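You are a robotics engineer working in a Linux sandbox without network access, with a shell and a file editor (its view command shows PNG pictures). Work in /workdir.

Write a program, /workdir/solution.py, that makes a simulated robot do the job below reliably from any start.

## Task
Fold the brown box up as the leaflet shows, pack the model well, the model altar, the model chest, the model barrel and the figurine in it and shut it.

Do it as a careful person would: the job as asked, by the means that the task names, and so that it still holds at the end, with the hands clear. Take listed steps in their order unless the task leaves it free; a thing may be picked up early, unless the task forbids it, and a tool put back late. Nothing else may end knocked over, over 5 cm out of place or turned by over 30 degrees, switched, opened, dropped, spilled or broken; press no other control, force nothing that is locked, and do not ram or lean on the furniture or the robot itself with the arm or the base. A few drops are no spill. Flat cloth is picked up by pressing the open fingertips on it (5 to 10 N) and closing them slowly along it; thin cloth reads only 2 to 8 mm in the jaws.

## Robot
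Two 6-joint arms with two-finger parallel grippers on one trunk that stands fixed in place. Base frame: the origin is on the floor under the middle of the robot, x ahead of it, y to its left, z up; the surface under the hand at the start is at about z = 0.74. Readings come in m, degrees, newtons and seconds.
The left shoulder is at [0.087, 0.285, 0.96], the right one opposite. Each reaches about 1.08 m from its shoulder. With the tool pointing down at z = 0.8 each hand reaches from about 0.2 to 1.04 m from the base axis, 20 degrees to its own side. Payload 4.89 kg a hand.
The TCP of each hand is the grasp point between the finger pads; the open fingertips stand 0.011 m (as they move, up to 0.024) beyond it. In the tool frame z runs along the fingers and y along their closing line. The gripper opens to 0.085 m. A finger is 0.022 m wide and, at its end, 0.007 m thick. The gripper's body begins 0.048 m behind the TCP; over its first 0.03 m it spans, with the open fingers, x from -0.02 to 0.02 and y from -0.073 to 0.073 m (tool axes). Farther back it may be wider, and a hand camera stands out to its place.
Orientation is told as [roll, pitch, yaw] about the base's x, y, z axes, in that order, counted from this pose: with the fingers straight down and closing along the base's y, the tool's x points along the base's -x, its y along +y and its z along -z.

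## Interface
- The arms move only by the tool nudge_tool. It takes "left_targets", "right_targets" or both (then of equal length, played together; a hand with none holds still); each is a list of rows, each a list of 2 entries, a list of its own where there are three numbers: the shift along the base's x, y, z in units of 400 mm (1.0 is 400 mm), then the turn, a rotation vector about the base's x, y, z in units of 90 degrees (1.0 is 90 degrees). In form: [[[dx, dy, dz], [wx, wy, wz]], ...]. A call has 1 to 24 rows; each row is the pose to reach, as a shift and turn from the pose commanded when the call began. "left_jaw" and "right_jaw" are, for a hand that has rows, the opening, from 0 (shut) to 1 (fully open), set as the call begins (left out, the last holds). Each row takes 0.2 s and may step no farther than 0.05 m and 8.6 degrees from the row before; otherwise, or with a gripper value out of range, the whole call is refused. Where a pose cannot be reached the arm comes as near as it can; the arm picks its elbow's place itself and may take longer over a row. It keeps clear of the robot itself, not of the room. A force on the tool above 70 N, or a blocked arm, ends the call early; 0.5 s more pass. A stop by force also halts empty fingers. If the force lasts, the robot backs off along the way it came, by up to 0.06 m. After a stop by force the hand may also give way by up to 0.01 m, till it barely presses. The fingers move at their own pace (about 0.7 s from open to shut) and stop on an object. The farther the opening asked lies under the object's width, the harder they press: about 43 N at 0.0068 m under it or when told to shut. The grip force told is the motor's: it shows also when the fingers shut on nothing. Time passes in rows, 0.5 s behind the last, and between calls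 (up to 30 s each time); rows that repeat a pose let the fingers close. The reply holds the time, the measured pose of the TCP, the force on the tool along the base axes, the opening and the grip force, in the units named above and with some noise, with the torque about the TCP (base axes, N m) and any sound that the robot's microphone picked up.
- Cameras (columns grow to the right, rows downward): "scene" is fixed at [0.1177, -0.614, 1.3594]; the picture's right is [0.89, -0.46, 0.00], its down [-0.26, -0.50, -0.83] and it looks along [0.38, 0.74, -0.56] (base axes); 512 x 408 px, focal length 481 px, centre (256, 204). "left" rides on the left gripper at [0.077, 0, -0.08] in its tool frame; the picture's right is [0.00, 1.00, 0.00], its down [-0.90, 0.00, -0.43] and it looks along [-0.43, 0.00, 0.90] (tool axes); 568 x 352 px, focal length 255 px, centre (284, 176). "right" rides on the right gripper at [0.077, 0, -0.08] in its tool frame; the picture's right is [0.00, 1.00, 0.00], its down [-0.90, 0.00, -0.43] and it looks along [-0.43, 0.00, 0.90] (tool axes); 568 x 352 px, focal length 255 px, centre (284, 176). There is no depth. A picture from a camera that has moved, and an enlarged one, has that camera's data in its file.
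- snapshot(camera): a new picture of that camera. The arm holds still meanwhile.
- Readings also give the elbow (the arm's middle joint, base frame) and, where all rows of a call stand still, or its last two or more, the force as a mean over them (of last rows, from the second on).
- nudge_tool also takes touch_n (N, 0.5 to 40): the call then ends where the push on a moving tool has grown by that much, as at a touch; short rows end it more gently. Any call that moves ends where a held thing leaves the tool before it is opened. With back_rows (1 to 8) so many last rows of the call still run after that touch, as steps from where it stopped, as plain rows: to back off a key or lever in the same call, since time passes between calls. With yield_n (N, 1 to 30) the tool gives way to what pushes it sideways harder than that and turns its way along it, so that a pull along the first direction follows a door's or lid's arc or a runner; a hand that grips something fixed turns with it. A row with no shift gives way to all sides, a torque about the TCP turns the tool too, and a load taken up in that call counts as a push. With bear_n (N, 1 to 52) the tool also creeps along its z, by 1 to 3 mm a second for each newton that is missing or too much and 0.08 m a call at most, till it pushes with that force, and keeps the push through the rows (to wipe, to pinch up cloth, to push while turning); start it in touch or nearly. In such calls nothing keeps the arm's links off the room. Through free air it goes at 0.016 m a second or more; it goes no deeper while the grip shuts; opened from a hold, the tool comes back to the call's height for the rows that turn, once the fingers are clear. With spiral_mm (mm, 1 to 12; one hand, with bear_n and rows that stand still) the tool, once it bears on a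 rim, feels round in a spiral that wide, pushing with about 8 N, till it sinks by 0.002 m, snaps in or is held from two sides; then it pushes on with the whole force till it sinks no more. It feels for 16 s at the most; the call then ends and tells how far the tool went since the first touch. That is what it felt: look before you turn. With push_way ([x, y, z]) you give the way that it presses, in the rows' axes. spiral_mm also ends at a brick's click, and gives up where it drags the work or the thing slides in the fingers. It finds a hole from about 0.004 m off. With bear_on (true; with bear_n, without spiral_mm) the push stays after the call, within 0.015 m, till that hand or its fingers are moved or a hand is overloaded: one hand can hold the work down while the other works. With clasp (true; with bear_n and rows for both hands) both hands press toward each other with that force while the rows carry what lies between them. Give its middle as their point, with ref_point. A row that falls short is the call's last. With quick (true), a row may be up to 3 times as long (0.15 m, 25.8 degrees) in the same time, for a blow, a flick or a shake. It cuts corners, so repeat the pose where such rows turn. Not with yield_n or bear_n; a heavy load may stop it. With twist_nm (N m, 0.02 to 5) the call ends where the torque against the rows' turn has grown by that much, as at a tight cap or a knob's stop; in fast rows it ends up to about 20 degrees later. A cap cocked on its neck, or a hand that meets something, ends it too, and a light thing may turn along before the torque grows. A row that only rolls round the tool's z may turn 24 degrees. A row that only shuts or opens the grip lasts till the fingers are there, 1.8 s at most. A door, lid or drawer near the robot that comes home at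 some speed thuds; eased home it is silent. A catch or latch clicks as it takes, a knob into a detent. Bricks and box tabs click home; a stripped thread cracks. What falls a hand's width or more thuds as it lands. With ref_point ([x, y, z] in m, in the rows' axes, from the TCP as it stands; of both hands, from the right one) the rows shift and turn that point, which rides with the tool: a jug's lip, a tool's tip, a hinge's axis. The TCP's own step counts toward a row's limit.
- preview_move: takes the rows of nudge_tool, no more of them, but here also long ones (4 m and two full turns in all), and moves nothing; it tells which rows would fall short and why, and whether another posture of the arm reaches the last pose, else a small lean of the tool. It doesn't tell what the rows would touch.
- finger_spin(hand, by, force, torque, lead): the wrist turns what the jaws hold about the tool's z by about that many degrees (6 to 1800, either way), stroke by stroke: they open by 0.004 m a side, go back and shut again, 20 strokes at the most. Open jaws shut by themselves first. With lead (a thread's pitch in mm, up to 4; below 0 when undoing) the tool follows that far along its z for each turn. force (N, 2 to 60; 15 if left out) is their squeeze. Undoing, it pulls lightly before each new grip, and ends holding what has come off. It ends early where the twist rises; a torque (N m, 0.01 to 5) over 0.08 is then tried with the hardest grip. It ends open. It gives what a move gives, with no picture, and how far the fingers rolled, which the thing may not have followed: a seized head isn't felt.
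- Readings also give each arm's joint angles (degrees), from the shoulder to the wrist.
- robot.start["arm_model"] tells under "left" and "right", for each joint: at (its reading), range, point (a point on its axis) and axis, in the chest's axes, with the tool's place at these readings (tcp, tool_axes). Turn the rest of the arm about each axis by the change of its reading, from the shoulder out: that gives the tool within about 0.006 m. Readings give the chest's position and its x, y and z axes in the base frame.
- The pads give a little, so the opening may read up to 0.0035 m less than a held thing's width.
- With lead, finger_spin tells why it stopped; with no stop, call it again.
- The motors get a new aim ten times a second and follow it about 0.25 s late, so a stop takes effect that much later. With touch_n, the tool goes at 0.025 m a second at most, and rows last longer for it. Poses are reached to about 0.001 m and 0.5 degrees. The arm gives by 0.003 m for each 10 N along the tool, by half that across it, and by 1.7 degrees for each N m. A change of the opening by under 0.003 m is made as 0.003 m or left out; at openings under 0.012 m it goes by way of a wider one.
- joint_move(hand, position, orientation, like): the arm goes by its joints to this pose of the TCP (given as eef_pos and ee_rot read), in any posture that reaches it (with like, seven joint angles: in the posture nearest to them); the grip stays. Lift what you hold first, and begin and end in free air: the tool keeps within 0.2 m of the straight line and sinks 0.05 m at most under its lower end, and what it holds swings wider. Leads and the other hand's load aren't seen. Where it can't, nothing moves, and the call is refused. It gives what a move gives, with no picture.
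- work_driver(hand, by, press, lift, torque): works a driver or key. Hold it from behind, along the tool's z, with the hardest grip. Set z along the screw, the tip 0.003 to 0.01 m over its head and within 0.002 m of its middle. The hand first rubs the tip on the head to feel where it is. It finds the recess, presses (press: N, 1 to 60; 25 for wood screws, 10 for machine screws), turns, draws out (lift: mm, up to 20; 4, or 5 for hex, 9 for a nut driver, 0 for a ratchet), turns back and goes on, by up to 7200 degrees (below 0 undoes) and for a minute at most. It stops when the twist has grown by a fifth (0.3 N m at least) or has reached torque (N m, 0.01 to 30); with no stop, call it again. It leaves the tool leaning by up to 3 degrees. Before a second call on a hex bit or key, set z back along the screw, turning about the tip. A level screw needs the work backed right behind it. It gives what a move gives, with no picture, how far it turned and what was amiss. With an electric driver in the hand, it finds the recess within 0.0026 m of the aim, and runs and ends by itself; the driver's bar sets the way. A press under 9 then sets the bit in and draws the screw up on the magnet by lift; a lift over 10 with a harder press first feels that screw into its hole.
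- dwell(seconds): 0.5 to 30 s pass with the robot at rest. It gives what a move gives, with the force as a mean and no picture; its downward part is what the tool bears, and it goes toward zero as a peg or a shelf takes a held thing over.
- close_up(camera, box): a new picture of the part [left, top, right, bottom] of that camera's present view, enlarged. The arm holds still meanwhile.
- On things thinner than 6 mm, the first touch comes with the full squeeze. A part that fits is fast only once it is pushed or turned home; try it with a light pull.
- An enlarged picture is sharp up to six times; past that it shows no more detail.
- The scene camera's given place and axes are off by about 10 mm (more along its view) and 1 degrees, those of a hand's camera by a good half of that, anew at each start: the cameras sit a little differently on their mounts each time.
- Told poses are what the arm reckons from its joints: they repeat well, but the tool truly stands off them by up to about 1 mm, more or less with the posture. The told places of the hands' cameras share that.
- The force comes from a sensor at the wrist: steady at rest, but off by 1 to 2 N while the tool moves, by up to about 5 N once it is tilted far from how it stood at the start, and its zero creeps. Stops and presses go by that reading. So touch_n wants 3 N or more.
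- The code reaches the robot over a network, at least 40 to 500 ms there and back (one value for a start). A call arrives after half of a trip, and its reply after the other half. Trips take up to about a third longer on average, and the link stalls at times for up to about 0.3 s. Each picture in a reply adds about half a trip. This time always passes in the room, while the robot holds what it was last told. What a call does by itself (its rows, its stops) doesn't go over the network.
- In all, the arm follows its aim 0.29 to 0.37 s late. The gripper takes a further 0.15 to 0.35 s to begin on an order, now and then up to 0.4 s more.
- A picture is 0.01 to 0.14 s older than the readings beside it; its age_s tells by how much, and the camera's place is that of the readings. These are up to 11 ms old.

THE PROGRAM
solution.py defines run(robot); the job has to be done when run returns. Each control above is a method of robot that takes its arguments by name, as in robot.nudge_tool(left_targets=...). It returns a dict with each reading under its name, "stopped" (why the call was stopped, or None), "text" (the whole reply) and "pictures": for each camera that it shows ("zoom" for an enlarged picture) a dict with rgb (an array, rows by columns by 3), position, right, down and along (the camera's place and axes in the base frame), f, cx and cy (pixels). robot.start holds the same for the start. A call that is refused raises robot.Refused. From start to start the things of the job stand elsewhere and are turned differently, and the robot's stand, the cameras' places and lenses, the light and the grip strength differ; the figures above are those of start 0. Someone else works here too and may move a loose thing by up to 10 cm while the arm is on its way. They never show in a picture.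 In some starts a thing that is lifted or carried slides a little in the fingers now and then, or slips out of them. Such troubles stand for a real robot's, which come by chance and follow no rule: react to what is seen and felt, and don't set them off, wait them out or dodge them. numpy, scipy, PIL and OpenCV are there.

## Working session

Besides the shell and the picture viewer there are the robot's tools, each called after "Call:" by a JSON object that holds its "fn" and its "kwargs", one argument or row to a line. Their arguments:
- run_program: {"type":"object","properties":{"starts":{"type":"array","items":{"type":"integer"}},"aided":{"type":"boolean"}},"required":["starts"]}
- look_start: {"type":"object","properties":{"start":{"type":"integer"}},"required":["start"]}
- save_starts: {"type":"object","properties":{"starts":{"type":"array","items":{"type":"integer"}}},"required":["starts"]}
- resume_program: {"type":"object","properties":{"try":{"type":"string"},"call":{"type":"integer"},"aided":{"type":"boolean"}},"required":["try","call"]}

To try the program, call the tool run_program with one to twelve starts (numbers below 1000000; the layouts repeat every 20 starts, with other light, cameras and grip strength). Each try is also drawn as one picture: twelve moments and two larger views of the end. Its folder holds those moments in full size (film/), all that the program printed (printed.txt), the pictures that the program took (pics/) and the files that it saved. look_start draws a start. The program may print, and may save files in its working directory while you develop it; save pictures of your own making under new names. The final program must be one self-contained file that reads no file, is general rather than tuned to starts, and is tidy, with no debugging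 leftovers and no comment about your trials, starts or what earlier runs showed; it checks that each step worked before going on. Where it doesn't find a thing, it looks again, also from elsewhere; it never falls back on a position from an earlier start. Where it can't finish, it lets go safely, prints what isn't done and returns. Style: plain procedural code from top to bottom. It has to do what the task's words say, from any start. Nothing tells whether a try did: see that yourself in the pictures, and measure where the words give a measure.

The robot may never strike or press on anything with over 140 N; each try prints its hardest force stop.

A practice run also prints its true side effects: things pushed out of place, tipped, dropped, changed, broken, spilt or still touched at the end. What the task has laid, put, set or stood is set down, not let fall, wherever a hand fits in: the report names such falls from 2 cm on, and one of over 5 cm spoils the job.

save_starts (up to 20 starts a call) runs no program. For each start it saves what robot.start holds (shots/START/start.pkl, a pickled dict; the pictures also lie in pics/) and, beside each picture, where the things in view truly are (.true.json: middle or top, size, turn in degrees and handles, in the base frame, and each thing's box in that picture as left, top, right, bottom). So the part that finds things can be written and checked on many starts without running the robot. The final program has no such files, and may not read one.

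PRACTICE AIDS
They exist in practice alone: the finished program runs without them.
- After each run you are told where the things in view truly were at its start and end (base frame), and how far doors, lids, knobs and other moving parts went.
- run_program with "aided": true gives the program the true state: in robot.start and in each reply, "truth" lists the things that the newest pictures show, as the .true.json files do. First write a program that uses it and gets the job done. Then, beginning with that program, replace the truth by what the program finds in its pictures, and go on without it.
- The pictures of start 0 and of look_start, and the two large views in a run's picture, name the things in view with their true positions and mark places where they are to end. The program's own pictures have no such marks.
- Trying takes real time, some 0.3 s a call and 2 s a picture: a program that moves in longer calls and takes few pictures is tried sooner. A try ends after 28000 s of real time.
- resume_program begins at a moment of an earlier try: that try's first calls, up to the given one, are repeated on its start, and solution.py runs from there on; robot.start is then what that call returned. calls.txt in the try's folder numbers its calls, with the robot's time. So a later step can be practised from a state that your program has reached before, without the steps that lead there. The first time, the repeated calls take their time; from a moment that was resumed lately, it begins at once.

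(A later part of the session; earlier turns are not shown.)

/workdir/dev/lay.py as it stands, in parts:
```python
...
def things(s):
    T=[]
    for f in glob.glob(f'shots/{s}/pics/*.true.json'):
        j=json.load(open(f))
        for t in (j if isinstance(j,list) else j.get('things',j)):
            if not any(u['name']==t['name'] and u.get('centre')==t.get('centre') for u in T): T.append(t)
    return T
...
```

```bash
cd /workdir && cat dev/cal0.py dev/ik.py dev/lay.py dev/e15.py dev/mont.py dev/e10.py; sed -n 1,200p dev/cal1.py
```

```text
import numpy as np,cv2,json,glob,sys
from scipy.optimize import least_squares
from scipy.spatial.transform import Rotation as Rot
from scipy.ndimage import map_coordinates
np.set_printoptions(precision=2,suppress=True,linewidth=200)
def load(f):
    p={k:np.array(v) for k,v in json.load(open(f[:-4]+'.json')).items()}; p['rgb']=cv2.imread(f)[...,::-1]; p['hand']=f.split('_')[-1][:-4]; return p
def cam(p,d):
    R=np.column_stack([p['right'],p['down'],p['along']]); u,_,v=np.linalg.svd(R); R=u@v
    return p['position']*1000+R@d[:3],R@Rot.from_rotvec(np.radians(d[3:6])).as_matrix()
def proj(p,d,P):
    c,R=cam(p,d); q=(P-c)@R; return q[...,:2]/q[...,2:]*p['f']+[p['cx']-.5,p['cy']-.5]
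def world(b,P): return P@Rot.from_euler('z',b[2],degrees=True).as_matrix().T+[b[0],b[1],740]
def samples(half):
    O=np.array(half+[(-x,y) for x,y in half[::-1]],float); P=[];N=[];I=[]
    for i,(a,b) in enumerate(zip(O,np.roll(O,-1,0))):
        L=np.linalg.norm(b-a)
        if L<7: continue
        for t in np.arange(3,L-2.9,3): P.append(a+(b-a)*t/L); N.append([(b-a)[1]/L,-(b-a)[0]/L]); I.append((i if i<len(half) else 2*len(half)-2-i,t/L if i<len(half) else 1-t/L))
    return np.array(P),np.array(N),np.array(I)
def measure(p,d,b,P,N,w):
    c,_=cam(p,d); N3=np.c_[N,0*N[:,0]]; P3=np.c_[P,0*P[:,0]]
    facing=((c-world(b,P3))*(world(b,N3)-world(b,0*N3))).sum(1)>0; P3[:,2]=np.where(facing,0,2.4)
    u=proj(p,d,world(b,P3)); t=proj(p,d,world(b,P3+np.cross([0,0,1],N3)))-u; n=np.c_[t[:,1],-t[:,0]]; n/=np.linalg.norm(n,axis=1)[:,None]
    n*=np.sign(((proj(p,d,world(b,P3+N3))-u)*n).sum(1))[:,None]
    s=np.arange(-w-3,w+3.1,0.5); q=u[:,None]+n[:,None]*s[:,None]
    im=p['rgb'].astype('f4'); g=cv2.GaussianBlur(im[...,0]-im[...,1],(0,0),0.7)
    v=map_coordinates(g,[q[...,1],q[...,0]],order=1,cval=0)
    sc=np.minimum(v[:,:-12]-5,-v[:,12:]-12)+ (v[:,5:-7]-v[:,7:-5]); k=sc.argmax(1); r=np.arange(len(k))
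    a,z=v[r,k],v[r,k+12]; ok=(a>5)&(z<-15)
    seg=v[r[:,None],k[:,None]+np.arange(13)]; fr=np.clip((seg-z[:,None])/(a-z+1e-6)[:,None],0,1)
    off=s[k]+(fr.sum(1)-0.5)*0.5
    return P3[ok],(u+n*off[:,None])[ok],n[ok],ok,np.linalg.norm(proj(p,d,world(b,P3+N3))-u,axis=1)[ok]
def calib(pics,b,half,verbose=True):
    P,N,I=samples(half); x=np.r_[b,np.zeros(12)]
    D=lambda x,p: x[3:9] if p['hand']=='left' else x[9:15]
    for w in (14,8,4,3):
        M=[measure(p,D(x,p),x[:3],P,N,w) for p in pics]
        f=lambda x: np.concatenate([((proj(p,D(x,p),world(x[:3],m[0]))-m[1])*m[2]).sum(1) for p,m in zip(pics,M)])
        x=least_squares(f,x,loss='cauchy',f_scale=w/6).x
    r=f(x)
    if verbose: print(x,len(r),'mad px',np.median(abs(r)))
    return x,D,M,r,I
if __name__=='__main__':
    half=[(0,-161),(24,-161),(26,-163.3),(58,-163.3),(60,-161),(70.5,-161),(73,-114.8),(77,-109.5),(77.5,-116.4),(113.5,-116.4),(123.5,-96),(125,-57.8),(125,57.8),(123.5,91),(113.5,111),(77.5,111),(72.2,114),(80,117),(88,123),(98,137),(112.2,160),(112.2,200),(72.2,217),(68,221.6),(57,262),(0,262)]
    res=0.25; X,Y=np.meshgrid(np.arange(-135,135.01,res),np.arange(275,-175.01,-res)); acc=[]
    for run,b in (('034_start4',(536,-48,-96)),('034_start0',(516,54,79))):
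        fs=sorted(glob.glob(f'runs/{run}/pics/*t.png'))[2:]; pics=[load(f) for f in fs]
        x,D,M,r,I=calib(pics[:10],np.array(b,float),half)
        for p in pics[4:]:
            u=proj(p,D(x,p),world(x[:3],np.stack([X,Y,0*X+1.5],-1))).astype('f4'); im=cv2.remap(p['rgb'].copy(),u[...,0],u[...,1],cv2.INTER_CUBIC).astype('f4')
            g=im[...,0]-im[...,1]; o=np.where(im.max(-1)>70,np.clip(g,-50,35),np.nan); acc+=[o,o[:,::-1]]
    a=np.nanmedian(acc,0); np.save('/tmp/outl.npy',a)
    im=cv2.cvtColor(np.nan_to_num((a+50)*3).astype('u1'),cv2.COLOR_GRAY2BGR)[:,540:]
    im=cv2.resize(im,None,fx=1,fy=1)
    for g in range(0,136,10): cv2.line(im,(int(g/res),0),(int(g/res),1800),(255,120,0) if g%50 else (0,0,255),1)
    for g in range(-170,276,10): cv2.line(im,(0,int((275-g)/res)),(540,int((275-g)/res)),(255,120,0) if g%50 else (0,0,255),1)
    cv2.imwrite('/tmp/m.png',np.hstack([im[:900],im[900:1800]]))
    c=max(cv2.findContours((a>-8).astype('u1'),cv2.RETR_EXTERNAL,cv2.CHAIN_APPROX_NONE)[0],key=len)
    c=cv2.approxPolyDP(c,2.0,True)[:,0]; c=np.c_[c[:,0]*res-135,275-c[:,1]*res]; print([tuple(p) for p in c[c[:,0]>0].tolist()])
import numpy as np,pickle
from scipy.spatial.transform import Rotation as Rot
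_M=pickle.load(open('/workdir/shots/4/start.pkl','rb'))['arm_model']
IDX=[0,1,3,4,5,6]
def _rot(a,t):
    K=np.array([[0,-a[2],a[1]],[a[2],0,-a[0]],[-a[1],a[0],0]]); return np.eye(3)+np.sin(t)*K+(1-np.cos(t))*K@K
def fk(h,q):
    m=_M[h]; R=np.eye(3); t=np.zeros(3); ax=[];pt=[]
    for k,i in enumerate(IDX):
        a=np.array(m['axis'][i]);a/=np.linalg.norm(a); p=np.array(m['point'][i])
        ax.append(R@a); pt.append(R@p+t)
        r=_rot(a,np.radians(q[k]-m['at'][i])); t=R@(p-r@p)+t; R=R@r
    o=np.array([0,0,0.96])
    return R@m['tcp']+t+o,R@np.array(m['tool_axes']).T,np.array(ax),np.array(pt)+o
def home(h): return np.array(_M[h]['at'])[IDX]
def lims(h): return np.array(_M[h]['range'])[IDX]
def ik(h,p,Q,q):
    q=np.array(q,float); L=lims(h)
    for it in range(60):
        P,R,ax,pt=fk(h,q); e=np.r_[p-P,0.3*Rot.from_matrix(Q@R.T).as_rotvec()]
        if np.linalg.norm(e)<1e-4: return q,True
        J=np.vstack([np.cross(ax,P-pt).T,0.3*ax.T]); d=J.T@np.linalg.solve(J@J.T+1e-5*np.eye(6),e)
        d*=min(1,0.25/abs(d).max()); q=np.clip(q+np.degrees(d),L[:,0],L[:,1])
    return q,False
if __name__=='__main__':
    np.set_printoptions(precision=3,suppress=True)
    for h in ('left','right'):
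        print(h,_M[h]); print(fk(h,home(h))[:2])
import json,glob,numpy as np,cv2,pickle
half=[(0,-163.3),(60,-163.3),(70.5,-161),(73,-114.8),(77,-109.5),(77.5,-116.4),(113.5,-116.4),(123.5,-96),(125,-57.8),(125,57.8),(123.5,91),(113.5,111),(77.5,111),(72.2,112),(98,135),(108,165),(108,195),(100,218),(72.2,221.6),(60,261),(0,261)]
O=np.array(half+[(-x,y) for x,y in half[::-1]])/1000
def things(s):
    T=[]
    for f in glob.glob(f'shots/{s}/pics/*.true.json'):
        j=json.load(open(f))
        for t in (j if isinstance(j,list) else j.get('things',j)):
            if not any(u['name']==t['name'] and u.get('centre')==t.get('centre') for u in T): T.append(t)
    return T
if __name__=='__main__':
  res=0.0025; tiles=[]
  for s in range(20):
    st=pickle.load(open(f'shots/{s}/start.pkl','rb'))
    X,Y=np.meshgrid(np.arange(1.0,0.22,-res),np.arange(0.45,-0.5,-res),indexing='ij')
    out=np.zeros(X.shape+(3,),'u1')
    for c in ('scene','left','right'):
        p=st['pictures'][c]; P=np.stack([X,Y,0*X+0.74],-1)-p['position']; d=P@np.array(p['along'])
        u=p['f']*(P@np.array(p['right']))/d+p['cx']-.5; v=p['f']*(P@np.array(p['down']))/d+p['cy']-.5
        im=p['rgb'][...,::-1].copy(); o=cv2.remap(im,u.astype('f4'),v.astype('f4'),cv2.INTER_LINEAR)
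        m=(d>0)&(u>0)&(v>0)&(u<im.shape[1]-1)&(v<im.shape[0]-1)
        if c!='scene': m&=(o.max(-1)>55)&(v<270)|(out.sum(-1)==0)
        out[m]=o[m]
    px=lambda P: np.round(np.stack([(0.45-P[...,1])/res,(1.0-P[...,0])/res],-1)).astype('i4')
    info=''
    T=things(s); b=[t for t in T if t['name']=='brown box']
    if b:
        b=b[0]; a=np.radians(b['yaw']); R=np.array([[np.cos(a),-np.sin(a)],[np.sin(a),np.cos(a)]]); Q=O@R.T+b['centre'][:2]
        cv2.polylines(out,[px(Q)],True,(0,255,255),1)
        for t in T:
            if t['name'].startswith('brown') or 'size' not in t: continue
            a=np.radians(t['yaw']); Rr=np.array([[np.cos(a),-np.sin(a)],[np.sin(a),np.cos(a)]])
            q=(np.array([[1,1],[1,-1],[-1,-1],[-1,1]])*np.array(t['size'][:2])/2)@Rr.T+t['centre'][:2]
            job=t['name'] in ('model well','model altar','model chest','model barrel','figurine')
            cv2.polylines(out,[px(q)],True,(255,0,255) if job else (0,0,255),1)
            d=min(-cv2.pointPolygonTest((Q*1000).astype('f4'),tuple(map(float,p*1000)),True) for p in q)
            if d<70: info+=' %s:%.0f@%s'%(t['name'].split()[-1],d,np.round((R.T@(np.array(t['centre'][:2])-b['centre'][:2]))*1000).astype(int).tolist())
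        print(s,b['centre'][:2],b['yaw'],'x %.2f..%.2f'%(Q[:,0].min(),Q[:,0].max()),info)
    cv2.putText(out,str(s),(3,15),0,0.5,(255,255,255),1); tiles.append(out)
  cv2.imwrite('/tmp/m.png',np.vstack([np.hstack(tiles[i:i+5]) for i in range(0,20,5)]))
import json
def at(x,y,z,psi=0,tilt=0): return np.array([x,y,z]),rv([0,0,psi])@rv([0,tilt,0])@R0
def run(robot):
    init(robot); T={}
    def look(h):
        x=robot.snapshot(camera=h); T.update({t['name']:t for t in x['truth']})
    for x,z in ((0.42,1.08),(0.66,1.05)):
        move({'left':at(x,0.17,z),'right':at(x,-0.17,z)},jaw={'left':1,'right':1}); look('left'); look('right')
    b=T['brown box']; set_box(b['centre'],b['yaw']); c=W((0,50,0))
    for h,g,s in (('left','right',1),('right','left',-1)):
        move({g:at(0.5,c[1]-s*0.35,1.05)})
        move({h:at(c[0],c[1]+s*0.02,0.97,-s*90)}); look(h)
        move({h:at(c[0],c[1]+s*0.02,0.97,0)}); look(h)
        move({h:at(c[0],c[1]-s*0.02,0.97,s*90)}); look(h)
        move({h:at(c[0],c[1]+s*0.02,0.97,0)})
    move({'right':at(0.5,c[1]-0.35,1.05),'left':at(0.5,c[1]+0.35,1.05)})
    for n in ('model well','model chest','model altar','model barrel','figurine'):
        p=T[n]['centre']; h='left' if p[1]>c[1] else 'right'
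        move({h:at(p[0]+0.05,p[1],0.83,0,15)}); look(h)
    print(S['r']['text'])
    x=robot.close_up(camera='left',box=[200,60,370,200]); print({k:(v.shape if k=='rgb' else v) for k,v in x['pictures']['zoom'].items()})
import sys,glob
from PIL import Image
# mont.py rundir pattern [cols] [from] [to] [scale]
d=sorted(glob.glob('/workdir/runs/*'))[-1] if sys.argv[1]=='last' else glob.glob('/workdir/runs/'+sys.argv[1]+'*')[0]
fs=sorted(glob.glob(d+'/pics/*'+sys.argv[2]+'.png')); fs=[f for f in fs if '/000_' not in f]
c=int(sys.argv[3]) if len(sys.argv)>3 else 3
if len(sys.argv)>5: fs=fs[int(sys.argv[4]):int(sys.argv[5])]
sc=float(sys.argv[6]) if len(sys.argv)>6 else 1
from PIL import ImageDraw
ims=[Image.open(f).convert('RGB') for f in fs]
w=int(max(i.size[0] for i in ims)*sc); h=int(max(i.size[1] for i in ims)*sc)
M=Image.new('RGB',(w*min(c,len(ims)),h*((len(ims)+c-1)//c)))
for k,(i,f) in enumerate(zip(ims,fs)):
    i=i.resize((int(i.size[0]*sc),int(i.size[1]*sc)),Image.LANCZOS); ImageDraw.Draw(i).text((3,3),f.split('/')[-1][:-4],fill=(255,255,0)); M.paste(i,((k%c)*w,(k//c)*h))
M.save('/tmp/m.png'); print(d,len(fs),M.size)
def fold2(h,H,n,L,top,xdir,dwell=8):
    H=np.array([H[0],H[1],0.]); n=np.array([n[0],n[1],0.]); off=11 if abs(n@np.array(xdir))>0.5 else 7
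    P=lambda d,z: pose(H+n*(d+off)+UP*z,DOWN,xdir)
    move({h:[P(L+5,110),P(L+5,5)]},jaw={h:0}); sync(h)
    R=L-3.5
    move({h:[P(L+5,-1.5),P(L+5,-1.5),P(R,-1.5),P(R,-1.5)]},step=0.004); rep('pre',h)
    for aa in (((3,7,12,18,24,30,36,42,48,54,60),) if off==11 else ((2,4),(7,10),(14,18),(24,30),(36,42,48,54,60))):
        move({h:[P(R*cs(a),-1.5+R*sn(a)) for a in aa]}); rep('lift',h)
    move({h:[P(L*cs(60)+12,R*sn(60)),P(L+5,L*sn(30)),P(L+5,2.5)]},step=0.015); rep('rel',h)
    d=L*sn(26)-2.5; r=L-11
    path=[P(L*cs(26)-1,2.5)]*2+[P(L*cs(a)-1,min(L*sn(a)-d,r)) for a in range(34,91,8)]
    move({h:path},step=0.008); rep('up',h)
    A=lambda a: P(r*cs(a)+0.8*sn(a),0.8+r*sn(a)-0.8*cs(a))
    move({h:[A(a) for a in np.linspace(98,top,8)]},step=0.008)
    S['r']=S['robot'].dwell(seconds=dwell); rep('over',h)
    move({h:[A(a) for a in np.linspace(top,90,4)]+[P(L*cs(60)+3,r+3),P(L*cs(60)+3,110)]}); rep('set',h)
def run(robot):
    init(robot); S['r']=dict(S['r']); 
    snap('right'); box_from_truth()
    for s in (1,-1):
        hold(-s,-s*25,165); fold2(hand_at(s),(s*72.2,180),(s,0),40,135,(s,0,0))
        move({hand_at(s):pose((s*130,165,120),DOWN,(s,0,0))}); snap(hand_at(s))
        h=hand_at(-s); move({h:[shifted(h,(0,0,25))]*2}); sync(h); move({h:[pose((-s*40,165,110),lean(-s,20),(-s,0,0)),pose((-s*130,165,120),DOWN,(-s,0,0))]})
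    hold(-1,-22,140,10,-20,(0,-1,0)); fold2('right',(20,221.6),(0,1),40,160,(1,0,0)); snap('right')
    h='left'; move({h:[shifted(h,(0,0,25))]*2}); sync(h); move({h:pose((-130,140,120),DOWN,(-1,0,0))}); snap('left')
import sys; sys.path.insert(0,'dev')
from cal0 import *
half=[(0,-162.5),(23,-162.5),(26,-165.5),(57,-165.5),(60,-162.5),(71.8,-162.5),(74.5,-114.8),(77.5,-112),(78,-118.5),(113.5,-118.5),(123.6,-98.5),(123.6,-60),(125,-57.8),(125,57.8),(123.6,59),(123.6,92.5),(113.5,112.3),(77.5,112.3),(73,112.6),(81,114.5),(89,120),(97,129),(105,141.5),(113.4,159.5),(113.4,199.5),(73.5,215),(73,221.6),(68,221.6),(57,262),(0,262)]
runs=[]
for run,b in (('034_start4',(536,-48,-96)),('034_start0',(516,54,79))):
    fs=sorted(glob.glob(f'runs/{run}/pics/*t.png'))[2:]; pics=[load(f) for f in fs]
    x,D,M,r,I=calib(pics,np.array(b,float),half); runs.append((pics,x,[measure(p,D(x,p),x[:3],*samples(half)[:2],3) for p in pics]))
P,N,I=samples(half); n=len(half)
def f(z):
    out=[]; e=z[31:].reshape(n,2)
    for k,(pics,_,M) in enumerate(runs):
        x=z[15*k:15*k+15]
        for p,m in zip(pics,M):
            i=I[m[3]]; o=e[i[:,0].astype(int),0]*(1-i[:,1])+e[i[:,0].astype(int),1]*i[:,1]
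            out.append(((proj(p,D(x,p),world(x[:3],m[0]+np.c_[N[m[3]]*o[:,None],0*o]))-m[1])*m[2]).sum(1)+z[30])
    return np.concatenate(out+[z[31:]*0.3])
s=least_squares(f,np.r_[runs[0][1],runs[1][1],0,np.zeros(2*n)],loss='cauchy',f_scale=0.4); z=s.x
print(z[:15],z[15:30],'bias',z[30],'mad',np.median(abs(s.fun)),sep='\n')
for i,e in enumerate(z[31:].reshape(n,2)):
    if (I[:,0]==i).any(): print(half[i],half[(i+1)%n],e)
res=0.25; X,Y=np.meshgrid(np.arange(-70,70,res),np.arange(-64,-46,res))
for k,(pics,_,M) in enumerate(runs):
    x=z[15*k:15*k+15]
    for p in pics[4:]:
        u=proj(p,D(x,p),world(x[:3],np.stack([X,Y,0*X+1.2],-1))).astype('f4')
        if u.min()<0 or u[...,0].max()>567 or u[...,1].max()>220: continue
        im=cv2.remap(p['rgb'].copy(),u[...,0],u[...,1],cv2.INTER_CUBIC).astype('f4')[...,0]; w=np.clip(np.median(im)-im-30,0,None)
        print('slot Y %.2f X %.2f |X| %.1f'%((w*Y).sum()/w.sum(),np.mean([(w*X)[:,s].sum()/w[:,s].sum() for s in (slice(0,280),slice(280,560))]),(w*abs(X)).sum()/w.sum()),end='; ')
    print()
```

View /workdir/start0/pics/000_scene.png

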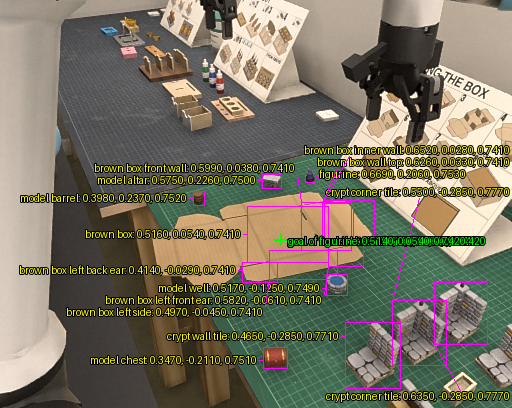

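```bash
cd /workdir && python3 dev/lay.py && cp /tmp/m.png /tmp/lay.png && python3 dev/mont.py 034_start4 t 3 0 12 0.8 && python3 -c "
import sys; sys.path.insert(0,'dev')
from lay import things
for t in things(4): print({k:v for k,v in t.items() if k!='box'})
" | cut -c1-260 | head -40
```

```text
0 [0.516, 0.054] 79.0 x 0.25..0.69  well:29@[-176, -35] altar:34@[180, -25] barrel:38@[157, 151] figurine:45@[178, -121]
1 [0.594, 0.084] 63.0 x 0.33..0.77  altar:38@[184, 30] chest:46@[-182, 24] barrel:20@[160, 96] figurine:69@[208, -45]
2 [0.547, 0.012] 67.0 x 0.28..0.72  altar:24@[156, 124] chest:36@[-180, 29] figurine:44@[180, -103]
3 [0.647, -0.097] 105.0 x 0.38..0.82  well:48@[-196, 96] altar:42@[185, -101] chest:24@[-139, 237] barrel:32@[172, -15]
4 [0.536, -0.048] -96.0 x 0.37..0.80  well:33@[178, -52] altar:52@[-176, 148] chest:57@[184, 182] barrel:61@[-181, 206]
5 [0.578, -0.104] -69.0 x 0.40..0.84  well:60@[201, -109] altar:40@[-170, 174] chest:60@[203, 8] barrel:21@[-160, 65]
6 [0.501, -0.07] -58.0 x 0.33..0.75  altar:45@[-185, 114] barrel:67@[-209, 45] figurine:37@[-115, 264]
7 [0.477, 0.096] -102.0 x 0.30..0.74  altar:68@[-180, 252] chest:34@[173, 42] barrel:22@[-164, 35] figurine:16@[-156, -92]
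8 [0.621, -0.19] -34.0 x 0.46..0.83  well:-1@[-110, -139] altar:39@[-44, 318] chest:31@[-43, -214] tile:45@[91, -234] tile:59@[161, -187]
9 [0.446, -0.066] -112.0 x 0.27..0.71  well:58@[184, 180] altar:31@[-177, 25] barrel:39@[-128, -165] figurine:28@[-166, 101]
10 [0.48, -0.096] -115.0 x 0.30..0.74  well:31@[177, 107] chest:41@[156, 234] barrel:40@[-178, -83] figurine:45@[-164, -147]
11 [0.559, -0.001] -115.0 x 0.38..0.82  well:32@[176, -103] altar:63@[-188, -158] chest:31@[170, 46]
12 [0.568, -0.011] 86.0 x 0.30..0.74  well:60@[-204, 60] altar:58@[195, 46]
13 [0.511, 0.152] -71.0 x 0.34..0.78  well:47@[122, -211] barrel:28@[-169, -29] figurine:15@[-129, -139]
14 [0.456, 0.006] -96.0 x 0.29..0.72  well:55@[198, 85] altar:40@[-184, 31] chest:70@[214, -19] figurine:35@[-172, -84]
15 [0.607, -0.003] -113.0 x 0.43..0.87  altar:45@[-190, 94] barrel:34@[-173, -48] figurine:62@[-201, 9]
16 [0.508, -0.077] -102.0 x 0.34..0.78  well:29@[169, -95] altar:28@[-171, -25] chest:29@[174, -23] barrel:19@[-158, -103] figurine:45@[-137, -172]
17 [0.527, 0.038] -101.0 x 0.36..0.79  well:30@[169, 120] chest:59@[202, -12]
18 [0.594, 0.046] -82.0 x 0.42..0.86  well:4@[99, -146] altar:46@[-193, 2] chest:59@[203, -12] figurine:29@[-169, 86]
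19 [0.473, -0.027] -64.0 x 0.30..0.73  altar:33@[-169, 114] barrel:26@[29, 303] figurine:27@[-61, 304]
/workdir/runs/034_start4 12 (1362, 1124)
{'name': 'brown box', 'centre': [0.536, -0.048, 0.741], 'size': [0.152, 0.121, 0.002], 'yaw': -96.0, 'tilt': 0, 'foot_top_z': [0.74, 0.742]}
{'name': 'model well', 'centre': [0.466, -0.22, 0.749], 'size': [0.035, 0.035, 0.018], 'yaw': 74.0, 'tilt': 0, 'foot_top_z': [0.74, 0.758]}
{'name': 'brown box inside', 'top': [0.538, -0.048, 0.742], 'size': [0.126, 0.086], 'yaw': -96.0}
{'name': 'model altar', 'centre': [0.702, 0.112, 0.75], 'size': [0.038, 0.023, 0.021], 'yaw': -170.0, 'tilt': 0, 'foot_top_z': [0.74, 0.761]}
{'name': 'model chest', 'centre': [0.698, -0.25, 0.751], 'size': [0.032, 0.022, 0.022], 'yaw': -126.0, 'tilt': 0, 'foot_top_z': [0.74, 0.762]}
{'name': 'model barrel', 'centre': [0.76, 0.11, 0.752], 'size': [0.024, 0.024, 0.024], 'yaw': 173.0, 'tilt': 0, 'foot_top_z': [0.74, 0.764]}
{'name': 'figurine', 'centre': [0.67, 0.176, 0.753], 'size': [0.023, 0.023, 0.026], 'yaw': -166.0, 'tilt': 0, 'foot_top_z': [0.74, 0.766]}
{'name': 'brown box left side', 'centre': [0.547, 0.052, 0.741], 'moves': 'turns', 'axis': [0.99, -0.1, 0.0], 'pivot': [0.544, 0.028, 0.741], 'now': -0.0, 'shut_open': [90.0, 0.0]}
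{'name': 'brown box left back ear', 'centre': [0.631, 0.043, 0.741], 'handles': [[0.65, 0.031, 0.741]], 'moves': 'turns', 'axis': [-0.1, -0.99, 0.0], 'pivot': [0.604, 0.046, 0.741], 'now': 0.0, 'shut_open': [90.0, 0.0]}
{'name': 'brown box left front ear', 'centre': [0.46, 0.061, 0.741], 'handles': [[0.437, 0.053, 0.741]], 'moves': 'turns', 'axis': [0.1, 0.99, 0.0], 'pivot': [0.489, 0.058, 0.741], 'now': -0.0, 'shut_open': [90.0, 0.0]}
{'name': 'crypt wall tile', 'centre': [0.565, -0.385, 0.771], 'size': [0.051, 0.051, 0.063], 'yaw': -87.0, 'tilt': 0, 'foot_top_z': [0.74, 0.803]}
{'name': 'crypt corner tile', 'centre': [0.65, -0.385, 0.777], 'size': [0.051, 0.051, 0.074], 'yaw': -86.0, 'tilt': 0, 'foot_top_z': [0.74, 0.814]}
{'name': 'brown box right back ear', 'centre': [0.61, -0.157, 0.741], 'handles': [[0.63, -0.155, 0.741]], 'moves': 'turns', 'axis': [-0.1, -0.99, 0.0], 'pivot': [0.583, -0.155, 0.741], 'now': 0.0, 'shut_open': [90.0, 0.0]}
{'name': 'brown box left lid wing', 'centre': [0.713, 0.024, 0.741], 'handles': [[0.726, 0.038, 0.741]], 'moves': 'turns', 'axis': [0.99, -0.1, 0.0], 'pivot': [0.709, 0.006, 0.741], 'now': 0.0, 'shut_open': [90.0, 0.0]}
{'name': 'brown box right side', 'centre': [0.526, -0.148, 0.741], 'moves': 'turns', 'axis': [-0.99, 0.1, 0.0], 'pivot': [0.528, -0.124, 0.741], 'now': -0.0, 'shut_open': [90.0, 0.0]}
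{'name': 'brown box right lid wing', 'centre': [0.695, -0.155, 0.741], 'handles': [[0.705, -0.172, 0.741]], 'moves': 'turns', 'axis': [-0.99, 0.1, 0.0], 'pivot': [0.694, -0.137, 0.741], 'now': 0.0, 'shut_open': [90.0, 0.0]}
```

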